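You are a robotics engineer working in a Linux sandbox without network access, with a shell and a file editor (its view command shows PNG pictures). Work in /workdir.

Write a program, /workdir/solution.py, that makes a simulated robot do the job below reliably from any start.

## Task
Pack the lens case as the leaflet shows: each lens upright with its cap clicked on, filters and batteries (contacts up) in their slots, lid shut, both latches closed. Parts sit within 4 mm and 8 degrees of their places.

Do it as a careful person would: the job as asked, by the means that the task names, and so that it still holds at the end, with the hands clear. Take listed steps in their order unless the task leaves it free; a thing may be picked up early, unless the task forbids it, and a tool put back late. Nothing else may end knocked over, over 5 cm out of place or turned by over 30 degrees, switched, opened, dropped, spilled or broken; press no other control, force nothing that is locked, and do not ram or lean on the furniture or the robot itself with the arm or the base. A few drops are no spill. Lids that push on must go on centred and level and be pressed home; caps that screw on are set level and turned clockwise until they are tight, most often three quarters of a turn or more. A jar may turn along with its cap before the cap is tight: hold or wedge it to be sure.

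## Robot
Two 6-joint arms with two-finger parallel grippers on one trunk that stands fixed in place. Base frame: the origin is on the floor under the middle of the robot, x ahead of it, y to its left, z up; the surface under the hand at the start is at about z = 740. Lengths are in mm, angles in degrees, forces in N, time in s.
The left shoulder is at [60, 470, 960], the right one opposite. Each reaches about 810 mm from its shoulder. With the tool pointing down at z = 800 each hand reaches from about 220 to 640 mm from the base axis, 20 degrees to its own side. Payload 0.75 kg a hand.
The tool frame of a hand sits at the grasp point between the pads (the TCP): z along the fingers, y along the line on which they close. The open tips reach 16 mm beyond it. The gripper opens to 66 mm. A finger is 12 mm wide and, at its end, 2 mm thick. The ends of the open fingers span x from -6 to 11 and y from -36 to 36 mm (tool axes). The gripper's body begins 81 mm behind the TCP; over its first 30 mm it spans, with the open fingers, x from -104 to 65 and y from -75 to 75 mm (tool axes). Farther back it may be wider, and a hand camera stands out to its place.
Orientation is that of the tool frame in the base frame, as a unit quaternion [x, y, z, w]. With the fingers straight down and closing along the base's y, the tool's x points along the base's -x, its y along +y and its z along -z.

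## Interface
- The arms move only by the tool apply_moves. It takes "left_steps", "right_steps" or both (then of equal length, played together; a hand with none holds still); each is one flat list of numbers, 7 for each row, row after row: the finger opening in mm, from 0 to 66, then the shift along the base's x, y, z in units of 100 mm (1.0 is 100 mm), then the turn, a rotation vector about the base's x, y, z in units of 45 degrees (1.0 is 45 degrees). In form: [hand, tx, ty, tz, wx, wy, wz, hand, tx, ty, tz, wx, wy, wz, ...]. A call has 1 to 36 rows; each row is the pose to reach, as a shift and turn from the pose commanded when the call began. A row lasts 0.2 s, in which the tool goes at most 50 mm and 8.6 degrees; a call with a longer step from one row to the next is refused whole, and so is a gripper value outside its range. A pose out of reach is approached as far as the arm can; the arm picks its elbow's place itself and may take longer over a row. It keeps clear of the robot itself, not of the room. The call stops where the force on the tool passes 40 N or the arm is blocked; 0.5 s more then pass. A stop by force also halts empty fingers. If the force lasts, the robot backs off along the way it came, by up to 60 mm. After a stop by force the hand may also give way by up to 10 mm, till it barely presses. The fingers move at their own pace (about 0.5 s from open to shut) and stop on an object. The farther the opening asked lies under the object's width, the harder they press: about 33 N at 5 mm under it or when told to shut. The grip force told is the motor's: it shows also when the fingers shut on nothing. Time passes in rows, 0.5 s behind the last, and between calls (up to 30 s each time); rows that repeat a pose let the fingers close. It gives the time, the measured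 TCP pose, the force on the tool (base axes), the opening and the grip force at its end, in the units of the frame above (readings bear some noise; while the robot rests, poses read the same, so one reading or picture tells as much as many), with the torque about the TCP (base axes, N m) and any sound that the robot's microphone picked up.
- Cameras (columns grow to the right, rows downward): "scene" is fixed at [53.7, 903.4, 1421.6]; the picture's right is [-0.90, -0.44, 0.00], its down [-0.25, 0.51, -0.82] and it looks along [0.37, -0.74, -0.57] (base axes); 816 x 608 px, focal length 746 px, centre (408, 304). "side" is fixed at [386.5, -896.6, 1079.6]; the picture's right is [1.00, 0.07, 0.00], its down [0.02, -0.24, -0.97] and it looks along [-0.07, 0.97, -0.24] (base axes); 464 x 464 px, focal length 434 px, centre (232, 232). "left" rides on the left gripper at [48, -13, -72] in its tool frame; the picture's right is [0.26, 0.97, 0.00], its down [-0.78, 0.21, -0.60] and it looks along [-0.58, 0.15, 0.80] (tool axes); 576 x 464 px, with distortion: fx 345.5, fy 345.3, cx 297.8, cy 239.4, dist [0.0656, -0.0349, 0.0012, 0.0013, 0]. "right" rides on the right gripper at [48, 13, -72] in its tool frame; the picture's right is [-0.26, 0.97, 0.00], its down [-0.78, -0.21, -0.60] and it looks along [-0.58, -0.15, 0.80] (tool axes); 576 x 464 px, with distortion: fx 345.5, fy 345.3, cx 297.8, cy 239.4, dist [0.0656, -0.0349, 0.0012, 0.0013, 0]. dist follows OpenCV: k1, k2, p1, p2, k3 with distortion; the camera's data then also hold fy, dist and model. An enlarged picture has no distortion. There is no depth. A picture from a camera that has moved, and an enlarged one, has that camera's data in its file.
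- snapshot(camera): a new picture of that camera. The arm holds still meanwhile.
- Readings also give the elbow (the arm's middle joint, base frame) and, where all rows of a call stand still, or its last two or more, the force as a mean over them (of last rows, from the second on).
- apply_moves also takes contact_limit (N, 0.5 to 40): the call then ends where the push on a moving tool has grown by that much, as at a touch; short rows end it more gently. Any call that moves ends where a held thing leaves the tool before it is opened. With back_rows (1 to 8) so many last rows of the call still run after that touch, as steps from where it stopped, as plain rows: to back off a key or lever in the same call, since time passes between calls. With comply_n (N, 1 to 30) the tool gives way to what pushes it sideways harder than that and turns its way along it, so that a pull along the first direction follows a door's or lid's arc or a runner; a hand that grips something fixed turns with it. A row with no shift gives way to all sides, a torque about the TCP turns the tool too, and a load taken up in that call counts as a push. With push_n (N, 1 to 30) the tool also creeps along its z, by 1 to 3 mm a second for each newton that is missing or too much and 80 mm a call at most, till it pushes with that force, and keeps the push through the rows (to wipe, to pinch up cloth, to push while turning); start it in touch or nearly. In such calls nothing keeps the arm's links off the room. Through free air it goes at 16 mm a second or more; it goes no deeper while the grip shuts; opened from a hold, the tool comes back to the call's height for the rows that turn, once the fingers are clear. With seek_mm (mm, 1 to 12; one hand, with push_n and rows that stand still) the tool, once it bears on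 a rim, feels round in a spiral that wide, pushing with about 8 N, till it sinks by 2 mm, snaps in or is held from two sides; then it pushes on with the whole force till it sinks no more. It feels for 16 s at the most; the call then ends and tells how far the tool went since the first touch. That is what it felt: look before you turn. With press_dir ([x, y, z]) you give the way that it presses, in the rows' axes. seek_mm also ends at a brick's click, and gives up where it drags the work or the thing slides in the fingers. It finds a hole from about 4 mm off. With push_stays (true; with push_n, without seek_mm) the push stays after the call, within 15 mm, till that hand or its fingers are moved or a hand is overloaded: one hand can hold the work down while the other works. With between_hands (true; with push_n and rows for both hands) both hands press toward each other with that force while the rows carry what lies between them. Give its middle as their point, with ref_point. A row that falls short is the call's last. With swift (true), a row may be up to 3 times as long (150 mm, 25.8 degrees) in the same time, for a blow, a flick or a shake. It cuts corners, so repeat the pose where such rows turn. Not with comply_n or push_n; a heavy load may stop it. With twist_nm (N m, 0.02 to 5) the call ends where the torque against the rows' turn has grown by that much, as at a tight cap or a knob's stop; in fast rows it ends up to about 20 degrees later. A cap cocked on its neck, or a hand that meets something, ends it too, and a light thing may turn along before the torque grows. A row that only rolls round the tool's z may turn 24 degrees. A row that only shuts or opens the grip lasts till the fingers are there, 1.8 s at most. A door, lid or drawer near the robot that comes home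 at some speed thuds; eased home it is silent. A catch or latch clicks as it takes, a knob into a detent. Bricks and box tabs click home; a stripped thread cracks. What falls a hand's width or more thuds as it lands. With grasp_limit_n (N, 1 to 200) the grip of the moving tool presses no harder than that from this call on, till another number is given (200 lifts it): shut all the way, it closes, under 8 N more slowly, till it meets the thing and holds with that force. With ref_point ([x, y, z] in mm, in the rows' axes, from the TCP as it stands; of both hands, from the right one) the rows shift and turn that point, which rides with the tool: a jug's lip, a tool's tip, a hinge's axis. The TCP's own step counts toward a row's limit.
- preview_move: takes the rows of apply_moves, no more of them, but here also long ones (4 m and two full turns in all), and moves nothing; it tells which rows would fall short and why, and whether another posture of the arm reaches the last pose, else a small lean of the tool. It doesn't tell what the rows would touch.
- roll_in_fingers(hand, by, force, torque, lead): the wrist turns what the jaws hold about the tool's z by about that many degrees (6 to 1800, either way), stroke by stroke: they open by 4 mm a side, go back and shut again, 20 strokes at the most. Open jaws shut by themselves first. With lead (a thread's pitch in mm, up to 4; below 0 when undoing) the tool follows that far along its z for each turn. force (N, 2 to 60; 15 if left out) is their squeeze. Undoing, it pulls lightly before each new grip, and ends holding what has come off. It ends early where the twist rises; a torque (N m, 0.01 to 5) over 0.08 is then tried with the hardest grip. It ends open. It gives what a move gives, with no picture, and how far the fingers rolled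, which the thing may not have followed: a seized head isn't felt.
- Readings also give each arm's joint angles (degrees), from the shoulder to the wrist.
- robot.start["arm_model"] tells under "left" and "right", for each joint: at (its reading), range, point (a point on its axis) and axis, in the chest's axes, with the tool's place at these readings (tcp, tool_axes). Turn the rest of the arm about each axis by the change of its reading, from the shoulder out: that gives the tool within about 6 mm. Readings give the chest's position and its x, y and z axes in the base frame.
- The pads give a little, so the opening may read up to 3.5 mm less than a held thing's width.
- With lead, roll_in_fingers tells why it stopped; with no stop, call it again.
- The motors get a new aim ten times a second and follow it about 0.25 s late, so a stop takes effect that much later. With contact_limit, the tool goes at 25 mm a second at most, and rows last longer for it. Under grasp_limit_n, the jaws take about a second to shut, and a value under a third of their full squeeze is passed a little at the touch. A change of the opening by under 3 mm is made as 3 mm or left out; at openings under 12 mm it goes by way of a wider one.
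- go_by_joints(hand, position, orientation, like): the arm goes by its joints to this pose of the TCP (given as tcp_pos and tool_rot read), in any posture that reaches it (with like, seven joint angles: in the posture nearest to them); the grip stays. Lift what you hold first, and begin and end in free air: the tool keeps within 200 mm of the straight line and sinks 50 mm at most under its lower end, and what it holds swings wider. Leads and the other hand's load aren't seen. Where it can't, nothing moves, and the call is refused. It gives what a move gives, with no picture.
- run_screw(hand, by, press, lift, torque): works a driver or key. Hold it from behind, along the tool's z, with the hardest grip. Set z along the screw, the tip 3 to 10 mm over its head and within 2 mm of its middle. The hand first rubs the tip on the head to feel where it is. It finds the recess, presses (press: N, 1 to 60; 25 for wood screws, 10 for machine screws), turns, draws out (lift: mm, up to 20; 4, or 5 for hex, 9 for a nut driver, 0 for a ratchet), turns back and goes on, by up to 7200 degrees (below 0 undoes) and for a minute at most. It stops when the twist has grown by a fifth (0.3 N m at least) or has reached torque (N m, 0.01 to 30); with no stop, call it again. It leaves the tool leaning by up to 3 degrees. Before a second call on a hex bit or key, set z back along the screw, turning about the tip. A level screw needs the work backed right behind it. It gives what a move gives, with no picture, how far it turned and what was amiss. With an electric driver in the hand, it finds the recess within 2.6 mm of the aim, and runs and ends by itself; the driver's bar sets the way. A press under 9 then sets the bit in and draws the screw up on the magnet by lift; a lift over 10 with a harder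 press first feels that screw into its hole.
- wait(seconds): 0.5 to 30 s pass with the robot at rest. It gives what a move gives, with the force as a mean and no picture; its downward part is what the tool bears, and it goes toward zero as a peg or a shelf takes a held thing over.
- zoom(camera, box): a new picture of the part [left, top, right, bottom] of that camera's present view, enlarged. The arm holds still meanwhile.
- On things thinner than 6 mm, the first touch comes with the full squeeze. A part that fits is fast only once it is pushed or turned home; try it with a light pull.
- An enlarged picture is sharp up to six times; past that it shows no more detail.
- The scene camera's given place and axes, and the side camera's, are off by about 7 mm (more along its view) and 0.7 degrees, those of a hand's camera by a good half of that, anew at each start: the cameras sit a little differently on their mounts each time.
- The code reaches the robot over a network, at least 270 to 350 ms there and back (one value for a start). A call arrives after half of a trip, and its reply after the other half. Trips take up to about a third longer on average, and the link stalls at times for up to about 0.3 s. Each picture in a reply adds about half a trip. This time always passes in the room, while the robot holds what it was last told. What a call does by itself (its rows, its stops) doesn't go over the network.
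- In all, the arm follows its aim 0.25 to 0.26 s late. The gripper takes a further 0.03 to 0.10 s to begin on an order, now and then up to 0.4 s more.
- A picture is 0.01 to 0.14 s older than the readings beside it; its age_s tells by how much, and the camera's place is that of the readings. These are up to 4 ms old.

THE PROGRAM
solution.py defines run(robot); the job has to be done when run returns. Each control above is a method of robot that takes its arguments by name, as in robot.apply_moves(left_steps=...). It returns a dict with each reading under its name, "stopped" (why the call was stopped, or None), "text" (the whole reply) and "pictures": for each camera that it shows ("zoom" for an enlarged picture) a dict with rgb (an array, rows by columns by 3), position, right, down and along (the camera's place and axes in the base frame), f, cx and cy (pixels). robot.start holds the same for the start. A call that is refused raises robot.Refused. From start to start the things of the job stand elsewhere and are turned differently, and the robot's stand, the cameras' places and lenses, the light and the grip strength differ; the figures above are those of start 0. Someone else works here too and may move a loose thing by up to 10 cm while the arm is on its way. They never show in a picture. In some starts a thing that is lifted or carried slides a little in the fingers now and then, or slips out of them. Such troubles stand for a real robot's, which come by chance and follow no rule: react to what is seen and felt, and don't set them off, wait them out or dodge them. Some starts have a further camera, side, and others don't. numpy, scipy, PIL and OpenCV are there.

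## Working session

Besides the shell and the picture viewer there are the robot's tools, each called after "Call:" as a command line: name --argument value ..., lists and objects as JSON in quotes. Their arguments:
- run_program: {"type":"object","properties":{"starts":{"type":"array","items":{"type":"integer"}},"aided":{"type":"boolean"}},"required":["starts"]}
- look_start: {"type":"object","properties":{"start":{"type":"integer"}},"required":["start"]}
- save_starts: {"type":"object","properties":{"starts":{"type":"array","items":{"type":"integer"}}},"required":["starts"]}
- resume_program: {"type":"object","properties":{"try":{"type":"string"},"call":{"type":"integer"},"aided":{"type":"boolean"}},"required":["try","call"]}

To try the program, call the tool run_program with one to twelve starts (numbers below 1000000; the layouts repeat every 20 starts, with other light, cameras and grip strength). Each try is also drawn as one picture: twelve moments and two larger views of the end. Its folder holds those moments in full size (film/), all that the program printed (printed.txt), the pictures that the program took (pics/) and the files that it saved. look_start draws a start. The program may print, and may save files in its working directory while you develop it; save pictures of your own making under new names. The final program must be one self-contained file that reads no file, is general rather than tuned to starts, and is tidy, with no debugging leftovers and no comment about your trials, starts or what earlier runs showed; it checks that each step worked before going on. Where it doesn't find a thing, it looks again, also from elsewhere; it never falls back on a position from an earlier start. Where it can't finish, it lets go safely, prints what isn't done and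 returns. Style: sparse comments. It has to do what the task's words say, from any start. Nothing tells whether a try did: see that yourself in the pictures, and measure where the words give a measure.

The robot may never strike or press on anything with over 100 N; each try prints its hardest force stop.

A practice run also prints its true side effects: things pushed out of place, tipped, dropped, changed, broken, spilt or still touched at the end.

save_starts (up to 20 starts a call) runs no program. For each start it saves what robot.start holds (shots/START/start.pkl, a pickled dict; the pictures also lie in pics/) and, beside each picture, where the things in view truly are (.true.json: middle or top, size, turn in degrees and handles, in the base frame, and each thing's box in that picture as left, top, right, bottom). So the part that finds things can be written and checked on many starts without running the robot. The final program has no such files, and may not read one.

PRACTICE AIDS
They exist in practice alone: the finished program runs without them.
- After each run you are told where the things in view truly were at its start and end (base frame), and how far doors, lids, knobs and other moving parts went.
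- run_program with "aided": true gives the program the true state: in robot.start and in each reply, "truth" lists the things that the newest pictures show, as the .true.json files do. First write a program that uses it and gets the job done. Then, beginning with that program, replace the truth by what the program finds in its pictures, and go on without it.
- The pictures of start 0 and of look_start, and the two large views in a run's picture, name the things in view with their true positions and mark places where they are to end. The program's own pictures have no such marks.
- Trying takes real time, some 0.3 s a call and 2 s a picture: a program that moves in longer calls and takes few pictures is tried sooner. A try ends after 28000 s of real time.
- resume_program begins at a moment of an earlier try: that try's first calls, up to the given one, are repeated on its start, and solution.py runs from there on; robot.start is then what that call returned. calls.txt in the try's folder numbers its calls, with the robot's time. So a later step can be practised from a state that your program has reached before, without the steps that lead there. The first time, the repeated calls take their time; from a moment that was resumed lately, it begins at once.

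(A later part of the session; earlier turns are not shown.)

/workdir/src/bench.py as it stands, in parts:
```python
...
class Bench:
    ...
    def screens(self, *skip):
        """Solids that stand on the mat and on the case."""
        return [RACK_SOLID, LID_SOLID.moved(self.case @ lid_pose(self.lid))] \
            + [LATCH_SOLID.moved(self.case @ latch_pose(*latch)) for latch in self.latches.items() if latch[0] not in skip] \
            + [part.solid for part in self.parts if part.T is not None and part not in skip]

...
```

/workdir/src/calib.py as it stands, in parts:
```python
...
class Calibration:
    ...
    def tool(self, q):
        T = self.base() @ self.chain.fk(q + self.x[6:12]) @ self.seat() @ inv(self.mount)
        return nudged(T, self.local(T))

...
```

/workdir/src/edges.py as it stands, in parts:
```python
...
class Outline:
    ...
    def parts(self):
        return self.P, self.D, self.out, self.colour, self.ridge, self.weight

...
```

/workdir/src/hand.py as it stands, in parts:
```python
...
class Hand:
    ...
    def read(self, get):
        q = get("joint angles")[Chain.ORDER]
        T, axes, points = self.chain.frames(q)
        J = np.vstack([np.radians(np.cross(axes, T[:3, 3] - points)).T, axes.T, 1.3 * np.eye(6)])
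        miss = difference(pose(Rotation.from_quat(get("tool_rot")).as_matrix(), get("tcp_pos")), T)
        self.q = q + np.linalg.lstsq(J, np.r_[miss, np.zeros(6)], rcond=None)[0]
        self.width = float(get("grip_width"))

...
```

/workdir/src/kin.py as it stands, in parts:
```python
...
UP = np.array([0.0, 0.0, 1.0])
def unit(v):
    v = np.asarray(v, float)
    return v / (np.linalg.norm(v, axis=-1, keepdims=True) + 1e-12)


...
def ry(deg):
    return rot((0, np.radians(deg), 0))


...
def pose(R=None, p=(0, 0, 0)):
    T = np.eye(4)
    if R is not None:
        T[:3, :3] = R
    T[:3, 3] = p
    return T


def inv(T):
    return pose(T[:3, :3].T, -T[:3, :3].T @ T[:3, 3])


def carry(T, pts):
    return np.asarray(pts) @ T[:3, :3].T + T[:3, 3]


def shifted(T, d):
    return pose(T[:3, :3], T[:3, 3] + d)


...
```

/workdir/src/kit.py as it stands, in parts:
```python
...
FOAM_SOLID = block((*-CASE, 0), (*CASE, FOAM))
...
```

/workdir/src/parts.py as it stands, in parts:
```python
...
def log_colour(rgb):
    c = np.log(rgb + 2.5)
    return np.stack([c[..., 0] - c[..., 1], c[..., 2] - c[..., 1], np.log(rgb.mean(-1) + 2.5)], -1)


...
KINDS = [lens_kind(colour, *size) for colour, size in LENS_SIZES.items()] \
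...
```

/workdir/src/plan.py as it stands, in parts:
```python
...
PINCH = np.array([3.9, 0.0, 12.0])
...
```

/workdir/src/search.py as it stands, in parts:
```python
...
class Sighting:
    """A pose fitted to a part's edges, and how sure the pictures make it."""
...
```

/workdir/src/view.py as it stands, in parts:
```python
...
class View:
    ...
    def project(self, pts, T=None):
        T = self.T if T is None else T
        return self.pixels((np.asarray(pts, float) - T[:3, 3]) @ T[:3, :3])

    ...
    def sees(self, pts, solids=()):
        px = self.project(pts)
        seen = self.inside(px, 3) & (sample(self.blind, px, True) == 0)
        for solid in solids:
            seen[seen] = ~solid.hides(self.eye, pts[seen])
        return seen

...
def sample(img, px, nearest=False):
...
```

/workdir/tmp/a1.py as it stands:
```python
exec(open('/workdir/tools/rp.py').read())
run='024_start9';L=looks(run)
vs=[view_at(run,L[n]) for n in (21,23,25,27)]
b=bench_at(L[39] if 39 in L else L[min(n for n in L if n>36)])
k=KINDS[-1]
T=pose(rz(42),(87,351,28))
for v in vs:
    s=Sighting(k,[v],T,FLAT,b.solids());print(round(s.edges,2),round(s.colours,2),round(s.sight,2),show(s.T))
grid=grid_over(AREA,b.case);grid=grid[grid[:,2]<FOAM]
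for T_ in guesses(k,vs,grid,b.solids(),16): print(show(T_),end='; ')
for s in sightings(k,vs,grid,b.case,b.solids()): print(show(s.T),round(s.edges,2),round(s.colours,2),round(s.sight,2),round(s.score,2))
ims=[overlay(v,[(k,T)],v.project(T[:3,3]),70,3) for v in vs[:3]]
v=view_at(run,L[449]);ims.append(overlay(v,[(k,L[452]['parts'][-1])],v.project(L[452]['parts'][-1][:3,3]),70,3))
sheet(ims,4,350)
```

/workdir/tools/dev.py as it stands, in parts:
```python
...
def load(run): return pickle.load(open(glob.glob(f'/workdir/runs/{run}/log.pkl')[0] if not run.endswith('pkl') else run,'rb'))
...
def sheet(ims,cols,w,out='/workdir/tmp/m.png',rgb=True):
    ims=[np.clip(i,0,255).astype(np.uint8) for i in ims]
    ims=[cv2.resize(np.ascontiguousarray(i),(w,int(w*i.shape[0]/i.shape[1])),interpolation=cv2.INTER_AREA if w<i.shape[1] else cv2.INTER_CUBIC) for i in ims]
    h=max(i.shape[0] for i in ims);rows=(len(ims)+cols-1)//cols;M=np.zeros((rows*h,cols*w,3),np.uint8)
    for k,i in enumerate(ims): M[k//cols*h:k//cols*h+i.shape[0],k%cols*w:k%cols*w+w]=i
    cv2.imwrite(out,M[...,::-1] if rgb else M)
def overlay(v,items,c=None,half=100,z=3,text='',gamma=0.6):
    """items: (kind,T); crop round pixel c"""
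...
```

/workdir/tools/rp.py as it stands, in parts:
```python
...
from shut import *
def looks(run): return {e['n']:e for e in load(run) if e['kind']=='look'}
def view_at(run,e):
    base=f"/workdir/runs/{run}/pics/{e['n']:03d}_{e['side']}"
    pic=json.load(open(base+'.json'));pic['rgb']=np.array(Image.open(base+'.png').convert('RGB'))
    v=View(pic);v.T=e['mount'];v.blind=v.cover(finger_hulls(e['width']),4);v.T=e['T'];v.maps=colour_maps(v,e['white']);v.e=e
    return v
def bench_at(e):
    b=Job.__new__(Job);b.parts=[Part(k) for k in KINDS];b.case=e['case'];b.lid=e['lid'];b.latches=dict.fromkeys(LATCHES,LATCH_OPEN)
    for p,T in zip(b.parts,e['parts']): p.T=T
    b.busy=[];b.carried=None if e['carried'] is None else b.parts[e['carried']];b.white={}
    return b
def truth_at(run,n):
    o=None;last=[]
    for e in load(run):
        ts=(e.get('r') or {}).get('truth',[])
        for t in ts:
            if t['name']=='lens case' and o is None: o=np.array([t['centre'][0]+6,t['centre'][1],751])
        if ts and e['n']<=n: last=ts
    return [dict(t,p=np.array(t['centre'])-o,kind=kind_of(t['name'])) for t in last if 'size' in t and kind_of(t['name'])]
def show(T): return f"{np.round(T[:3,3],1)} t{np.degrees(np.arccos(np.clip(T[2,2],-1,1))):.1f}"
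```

View /workdir/tmp/m.png

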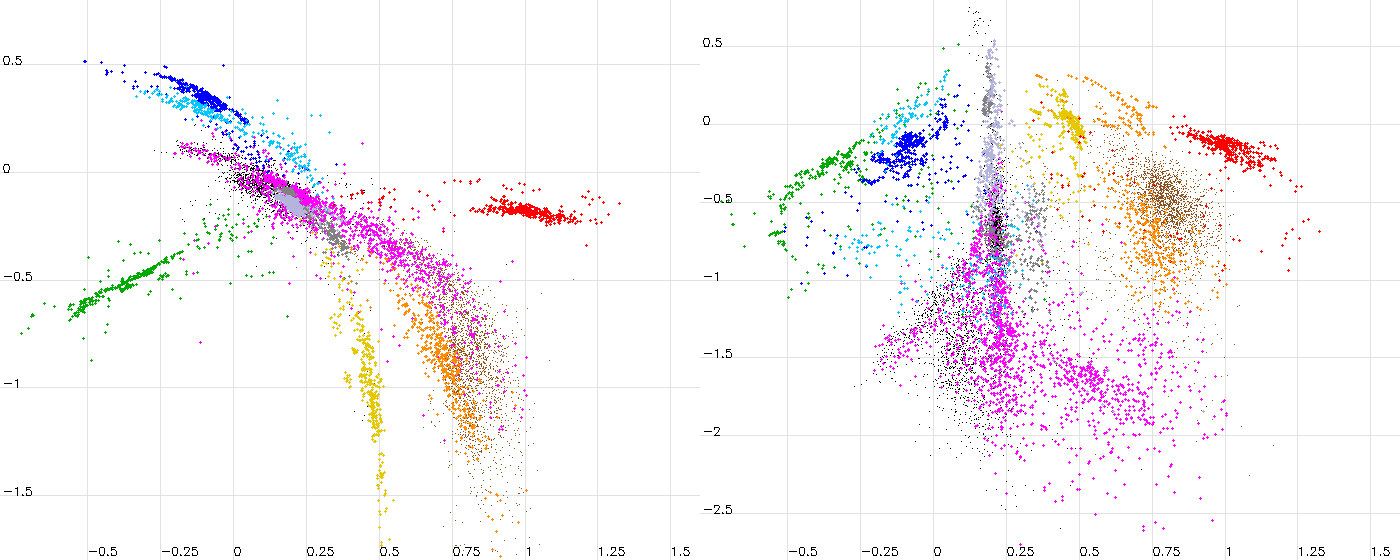

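```bash
cd /workdir; ls runs/024_start9/pics | sed -n 9,24p | tr '\n' ' '; ls runs/024_start9/pics | wc -l; cat runs/024_start9/pics/$(ls runs/024_start9/pics | sed -n 9p) | cut -c1-600; sed -n 1,12p runs/024_start9/calls.txt | cut -c1-100; du -sh runs; df -h /workdir | tail -1
```

```text
002_left.json 002_left.png 004_right.json 004_right.png 008_left.json 008_left.png 009_left.json 009_left.png 014_left.json 014_left.png 018_right.json 018_right.png 019_right.json 019_right.png 024_right.json 024_right.png 414
{"position": [291.9, 82.9, 1085.4], "right": [-0.2523, 0.9674, 0.0195], "down": [0.7851, 0.1928, 0.5886], "along": [0.5657, 0.1638, -0.8082], "f": 345.5, "cx": 297.8, "cy": 239.4, "fy": 345.3, "dist": [0.0656, -0.0349, 0.0012, 0.0013, 0], "model": "radial", "age_s": 0.026}
1 1.8 s wait
2 2.1 s snapshot
3 4.3 s wait
4 4.7 s snapshot
5 6.9 s go_by_joints
6 10.2 s go_by_joints
7 10.6 s snapshot
8 11.2 s snapshot
9 15.2 s apply_moves
10 23.3 s apply_moves
11 23.6 s snapshot
12 28.7 s apply_moves
953M	runs
/dev/vda        252G  2.6G   79G   4% /
```

```bash
cd /workdir; python3 - <<'E'
s=open('tools/rp.py').read()
s=s.replace('''def looks(run): return {e['n']:e for e in load(run) if e['kind']=='look'}''','''def looks(run):
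    log=load(run);files=sorted((f for f in glob.glob(f'/workdir/runs/{run}/pics/*.png') if not os.path.basename(f).startswith('000')),key=lambda f:int(os.path.basename(f).split('_')[0]))
    at=dict(zip([e['n'] for e in log if e['kind']=='snapshot'],files))
    return {e['n']:dict(e,file=at.get(e['n'])) for e in log if e['kind']=='look'}''')
s=s.replace('''base=f"/workdir/runs/{run}/pics/{e['n']:03d}_{e['side']}"''',"base=e['file'][:-4]")
open('tools/rp.py','w').write(s)
E
python3 tmp/a1.py
```

```text
0.92 0.0 0.44 [ 86.6 350.4  28. ] t0.3
0.9 0.19 1.0 [ 86.9 351.   28. ] t0.1
0.0 0.0 0.0 [ 87. 351.  28.] t0.0
0.87 0.0 0.28 [ 87.  350.7  28. ] t0.1
[265. 555.  17.] t0.0; [ 85.  350.   10.5] t90.0; [265. 530.  17.] t0.0; [230.  545.   -0.5] t90.0; [265.  540.   -0.5] t90.0; [225.  505.   -0.5] t90.0; [265. 555.  17.] t180.0; [ 10. 355.  28.] t0.0; [260.  170.   -0.5] t90.0; [265.  565.   -0.5] t90.0; [225. 540.  17.] t0.0; [265. 175.  17.] t0.0; [220.  480.   -0.5] t90.0; [240.  565.   -0.5] t90.0; [265. 550.   8.] t90.0; [240.  375.   -0.5] t90.0; [ 83.9 349.2  10.5] t90.0 0.14 0.34 1.0 0.31
[ 83.6 350.4  10.5] t90.0 0.25 0.36 1.0 0.43
[228.2 548.7  -0.5] t90.0 0.16 0.29 1.0 0.3
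[225.4 545.9  15.6] t130.3 0.26 0.37 1.0 -0.13
[240.1 374.9  -0.5] t90.0 0.2 0.21 1.0 0.3
[239.9 377.3  17.1] t128.8 0.21 0.29 1.0 -0.22
[257.5 534.9  -0.5] t90.0 0.18 0.24 1.0 0.29
[257.5 535.3  17. ] t0.0 0.14 0.27 0.61 0.27
```

View /workdir/tmp/m.png

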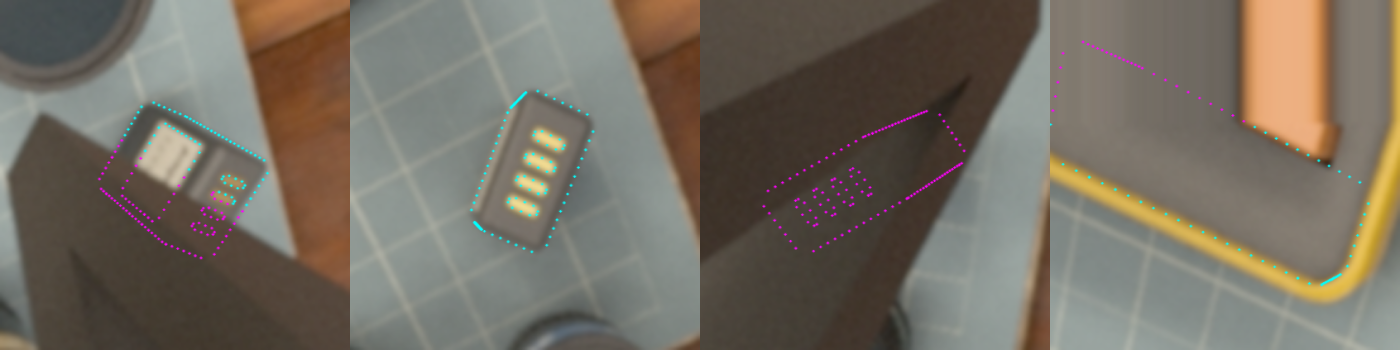

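```bash
cd /workdir; cat > tmp/a2.py <<'E'
exec(open('/workdir/tools/rp.py').read())
run='024_start3';L=looks(run)
ims=[]
for n in (376,378,481,510):
    e=L[n];v=view_at(run,e);b=bench_at(e);p=b.carried;tool=v.T@inv(e['mount']);held=inv(tool)@p.T
    tr=[t for t in truth_at(run,n) if t['kind'] is p.kind][0]
    print(n,'true',tr['p'],tr['tilt'],'est',show(p.T))
    axes=block_diag(tool[:3,:3],tool[:3,:3]);cov=axes@np.diag([2.5,0.6,2.5,1.2,4.0,1.2])**2@axes.T
    res=[]
    for sw in (0,5,-5,10,-10):
        for sl in (0,3,-3):
            T=tool@pose(ry(sw),PINCH)@pose(None,-PINCH)@held
            s=Sighting(p.kind,[v],shifted(T,sl*UP),cov,[FOAM_SOLID],6);res.append((s.edges,sw,sl,s))
    res.sort(key=lambda r:-r[0])
    for r in res[:4]: print('   ',round(r[0],2),r[1],r[2],show(r[3].T))
    ims+=[overlay(v,[(p.kind,p.T)],v.project(p.T[:3,3]),110,2),overlay(v,[(p.kind,res[0][3].T)],v.project(p.T[:3,3]),110,2)]
sheet(ims,4,400)
E
python3 tmp/a2.py
```

```text
376 true [-50. 112.  66.] 1 est [-49.8 113.   67.9] t4.5
    0.88 -5 -3 [-49.7 112.2  66.2] t1.1
    0.75 0 0 [-49.9 113.1  67.7] t4.8
    0.71 0 -3 [-49.8 112.3  64.9] t6.5
    0.71 5 -3 [-49.8 112.3  64.9] t6.5
378 true [-50. 113.  71.] 5 est [-49.5 112.5  72.6] t0.6
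    0.91 -5 -3 [-49.5 112.5  70.4] t5.6
    0.91 0 -3 [-49.5 112.5  70.4] t5.6
    0.65 0 0 [-49.5 112.4  72.7] t0.7
    0.64 -5 0 [-49.5 112.2  74.2] t5.8
481 true [-49.  71.  69.] 1 est [-48.8  71.2  71. ] t3.8
    0.9 -5 -3 [-48.7  70.8  68.6] t1.1
    0.7 0 0 [-48.9  71.6  70.5] t4.3
    0.68 -10 3 [-48.8  70.8  73.8] t0.9
    0.66 0 3 [-48.8  71.7  71.4] t5.8
510 true [-51.  27.  67.] 1 est [-51.1  26.8  66.2] t1.0
    0.67 0 0 [-51.2  26.8  66.2] t1.0
    0.63 0 -3 [-51.1  26.7  66. ] t1.0
    0.59 -5 0 [-51.   27.   67.9] t2.8
    0.51 0 3 [-51.1  26.9  68.3] t2.1
```

View /workdir/tmp/m.png

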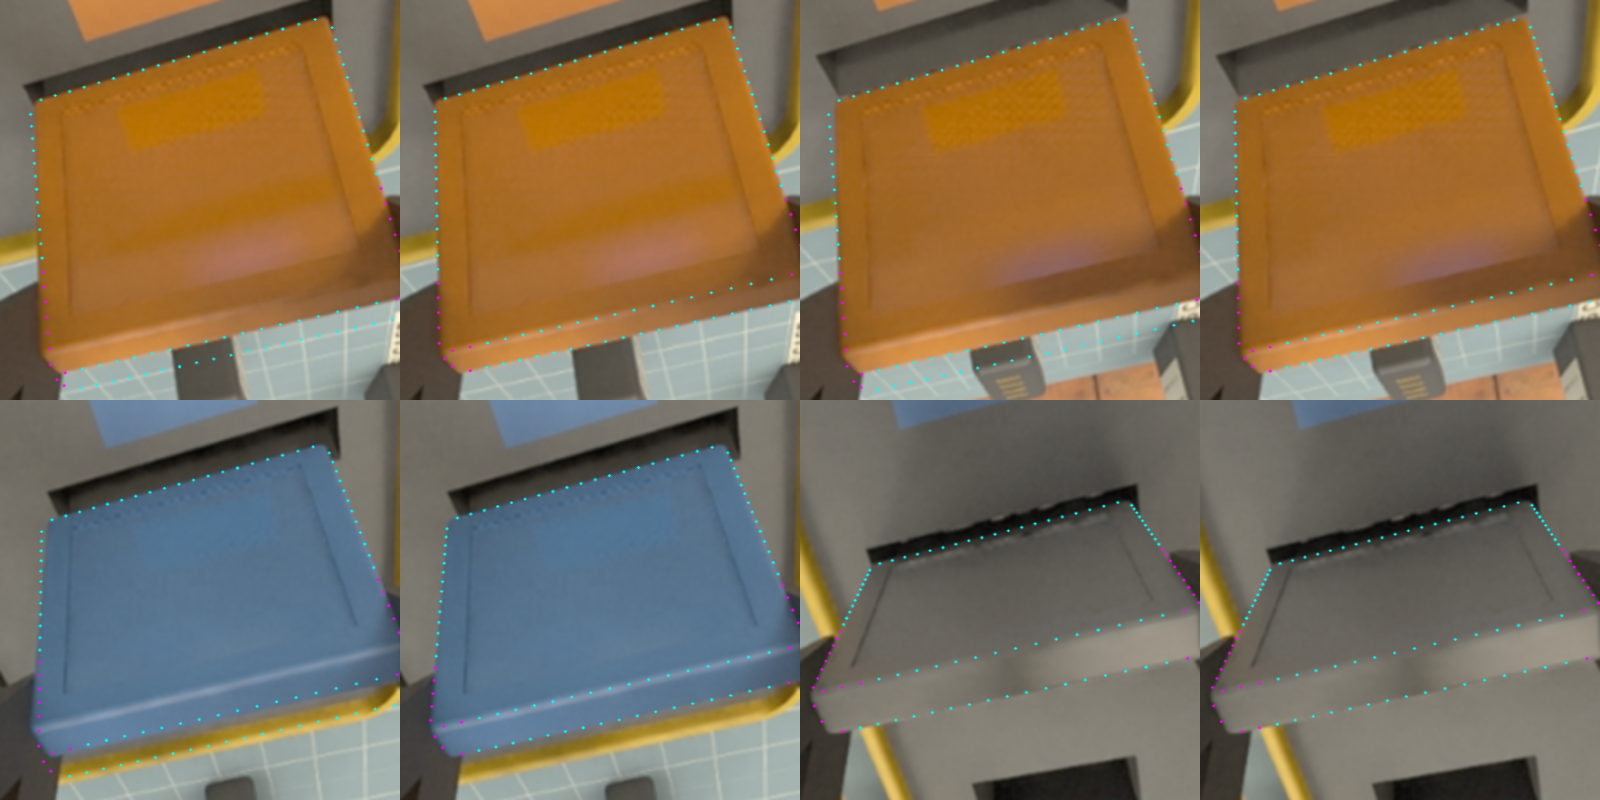

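```bash
cd /workdir; cat > tmp/a3.py <<'E'
exec(open('/workdir/tools/dev.py').read())
seqs=[]
for run in sys.argv[1:]:
    for e in load(run):
        if e['kind']=='follow' and e['fine']: seqs.append([(e['bias']+e['goal']-e['q'],e['load'],e['goal'],e['side'])])
        elif e['kind']=='hop': seqs[-1].append((e['bias']+e['goal']-e['q'],e['load'],e['goal'],e['side']))
seqs=[s for s in seqs if len(s)>1 and all(np.abs(x[0]).max()<2 for x in s)]
print(len(seqs))
first=np.array([s[0][0] for s in seqs]);hm=np.array([np.mean([x[0] for x in s[1:]],0) for s in seqs])
print('travel mean',first.mean(0),'sd',first.std(0));print('hop mean',hm.mean(0),'sd',hm.std(0))
print('hop1-travel',np.mean([s[1][0]-s[0][0] for s in seqs],0),np.std([s[1][0]-s[0][0] for s in seqs],0))
d=np.array([b[0]-a[0] for s in seqs for a,b in zip(s[1:],s[2:])]);print('hop-hop',len(d),d.mean(0),d.std(0),'white sd',d.std(0)/2**.5)
d=np.array([b[0]-a[0] for s in seqs for a,b in zip(s[1:],s[3:])]);print('hop-hop2',len(d),d.mean(0),d.std(0))
for side in ('left','right'):
  for ld in (0,1):
    h=np.array([x[0] for s in seqs for x in s[1:] if x[3]==side and (x[1]>0.06)==ld])
    if len(h): print(side,ld,len(h),h.mean(0),h.std(0))
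E
python3 tmp/a3.py 024_start3 024_start9
```

```text
71
travel mean [-0.17  0.08  0.04  0.07  0.01 -0.04] sd [0.09 0.17 0.25 0.28 0.22 0.2 ]
hop mean [-0.17  0.09  0.01  0.08  0.   -0.08] sd [0.08 0.14 0.22 0.24 0.19 0.18]
hop1-travel [-0.01 -0.   -0.01  0.02 -0.02 -0.03] [0.1  0.19 0.26 0.22 0.27 0.24]
hop-hop 94 [ 0.01  0.02 -0.02 -0.02  0.03  0.01] [0.09 0.24 0.41 0.2  0.35 0.23] white sd [0.06 0.17 0.29 0.14 0.25 0.17]
hop-hop2 48 [ 0.01  0.01  0.02 -0.04 -0.01  0.04] [0.1  0.22 0.4  0.21 0.37 0.24]
left 0 19 [-0.23  0.02  0.06  0.05 -0.07 -0.14] [0.06 0.1  0.19 0.24 0.18 0.2 ]
left 1 24 [-0.22  0.22  0.15  0.14  0.04 -0.17] [0.07 0.14 0.27 0.36 0.25 0.24]
right 0 122 [-0.16  0.1  -0.    0.06  0.01 -0.08] [0.09 0.19 0.32 0.21 0.27 0.2 ]
```

```bash
cd /workdir; cat > tmp/a4.py <<'E'
exec(open('/workdir/tools/rp.py').read())
k=KINDS[-1];out={n:[] for n in ('contact','top','label','side','narrow')}
pts={'contact':([(0,y,28) for y in (-7,-3,0,3,7)],UP),'top':([(x,y,28) for x in (-5,5) for y in (-14,14)],UP)}
for run in ('024_start9','024_start3'):
  L=looks(run)
  last=[e for e in L.values() if e['n']<45][-1]
  Ts=[T for T in last['parts'][-2:] if T is not None]
  for n,e in L.items():
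    if n>110 or e['side']!='left':continue
    v=view_at(run,e);b=bench_at(last)
    x=log_colour(cv2.resize(v.img,None,fx=.5,fy=.5,interpolation=cv2.INTER_AREA))-np.float32(e['white'])
    for T in Ts:
        sets=dict(pts);s=np.sign(carry(inv(T),v.eye))
        sets['label']=([(10.5*s[0],y,z) for y in (-9,0,9) for z in (-3,5,13)],X*s[0]);sets['side']=([(10.5*s[0],y,z) for y in (-9,0,9) for z in (-20,-14)],X*s[0])
        sets['narrow']=([(0,19*s[1],z) for z in (-20,0,20)],Y*s[1])
        for name,(P,nrm) in sets.items():
            P=carry(T,P)
            if (T[:3,:3]@nrm)@unit(v.eye-P[0])<0.3: continue
            P=P[v.sees(P,[p.solid for p in b.parts[:8]]+b.screens()[:2])]
            if len(P): out[name].append(sample(x,v.project(P)/2-0.25))
for n,a in out.items():
    a=np.vstack(a);print(n,len(a),np.percentile(a,[10,50,90],0).T.ravel())
E
python3 tmp/a4.py; cat tmp/t5.py
```

```text
contact 41 [ 0.3   0.34  0.36 -0.66 -0.49 -0.33 -0.56 -0.33  0.14]
top 38 [ 0.18  0.19  0.2  -0.08 -0.07 -0.06 -0.72 -0.54 -0.42]
label 53 [ 0.16  0.19  0.2  -0.18 -0.16 -0.14 -0.56 -0.18  0.14]
side 35 [ 0.07  0.11  0.45 -0.15 -0.08 -0.05 -1.74 -1.33 -0.98]
narrow 18 [ 0.09  0.14  0.19 -0.1  -0.08 -0.05 -1.61 -1.21 -1.09]
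exec(open('/workdir/tools/dev.py').read())
from search import *
def white_of(v,solids,case=np.eye(4)):
    P=np.stack(np.meshgrid(np.arange(-98,150,19.7),np.arange(-368,370,19.9),[0.]),-1).reshape(-1,3)
    P=P[v.sees(P,solids)]
    x=log_colour(sample(v.img,v.project(P)))
    if len(x)<8: return None,len(x)
    top=x[x[:,2]>np.percentile(x[:,2],45)]
    return np.median(top,0),len(x)
I=np.eye(4)
for s in map(int,sys.argv[1:]):
    run=f'022_start{s}';V=[v for v in views(run) if v.note['score']>60 and v.tag=='survey'];TT=truths(run)
    sol=[block((-90,-145,0),(90,145,RIM)),RACK_SOLID,LID_SOLID.moved(lid_pose(100))]
    print('start',s,len(V))
    for v in V: v.maps=colour_maps(v,white_of(v,sol)[0])
    g=grid_over(AREA,I);g=g[g[:,2]<30];t0=time.time()
    hints=[Sighting(k,V,pose(rz(90),(RACK_ROW,y,27)),np.diag([1,1,.5,1,1,1.])**2,sol) for k in KINDS[8:11] for y in RACK_SLOTS]
    F=identify(KINDS,V,g,I,sol,hints)
    def who(f):
        t=min(TT,key=lambda t:np.linalg.norm(t['p']-f.T[:3,3]));d=np.linalg.norm(t['p']-f.T[:3,3])
        return f"{f.kind.colour[:2]}{f.kind.family[0]}"+('' if t['kind'] is f.kind and d<2 else ' WRONG '+t['name']+str(f.T[:3,3].round()))+f" d{d:.1f}"+(f" t{np.degrees(np.arccos(f.T[2,2])):.0f}/{t['tilt']}" if t['tilt'] else '')
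    print(len(F),'%.0fs'%(time.time()-t0),' | '.join(f"{who(f)} {f.score:.2f}" for f in F))
    print('  missing',[(t['name'],t['p'],t['tilt']) for t in TT if all(np.linalg.norm(t['p']-f.T[:3,3])>5 for f in F)])
    print('  rack',np.array([h.score for h in hints]))
```

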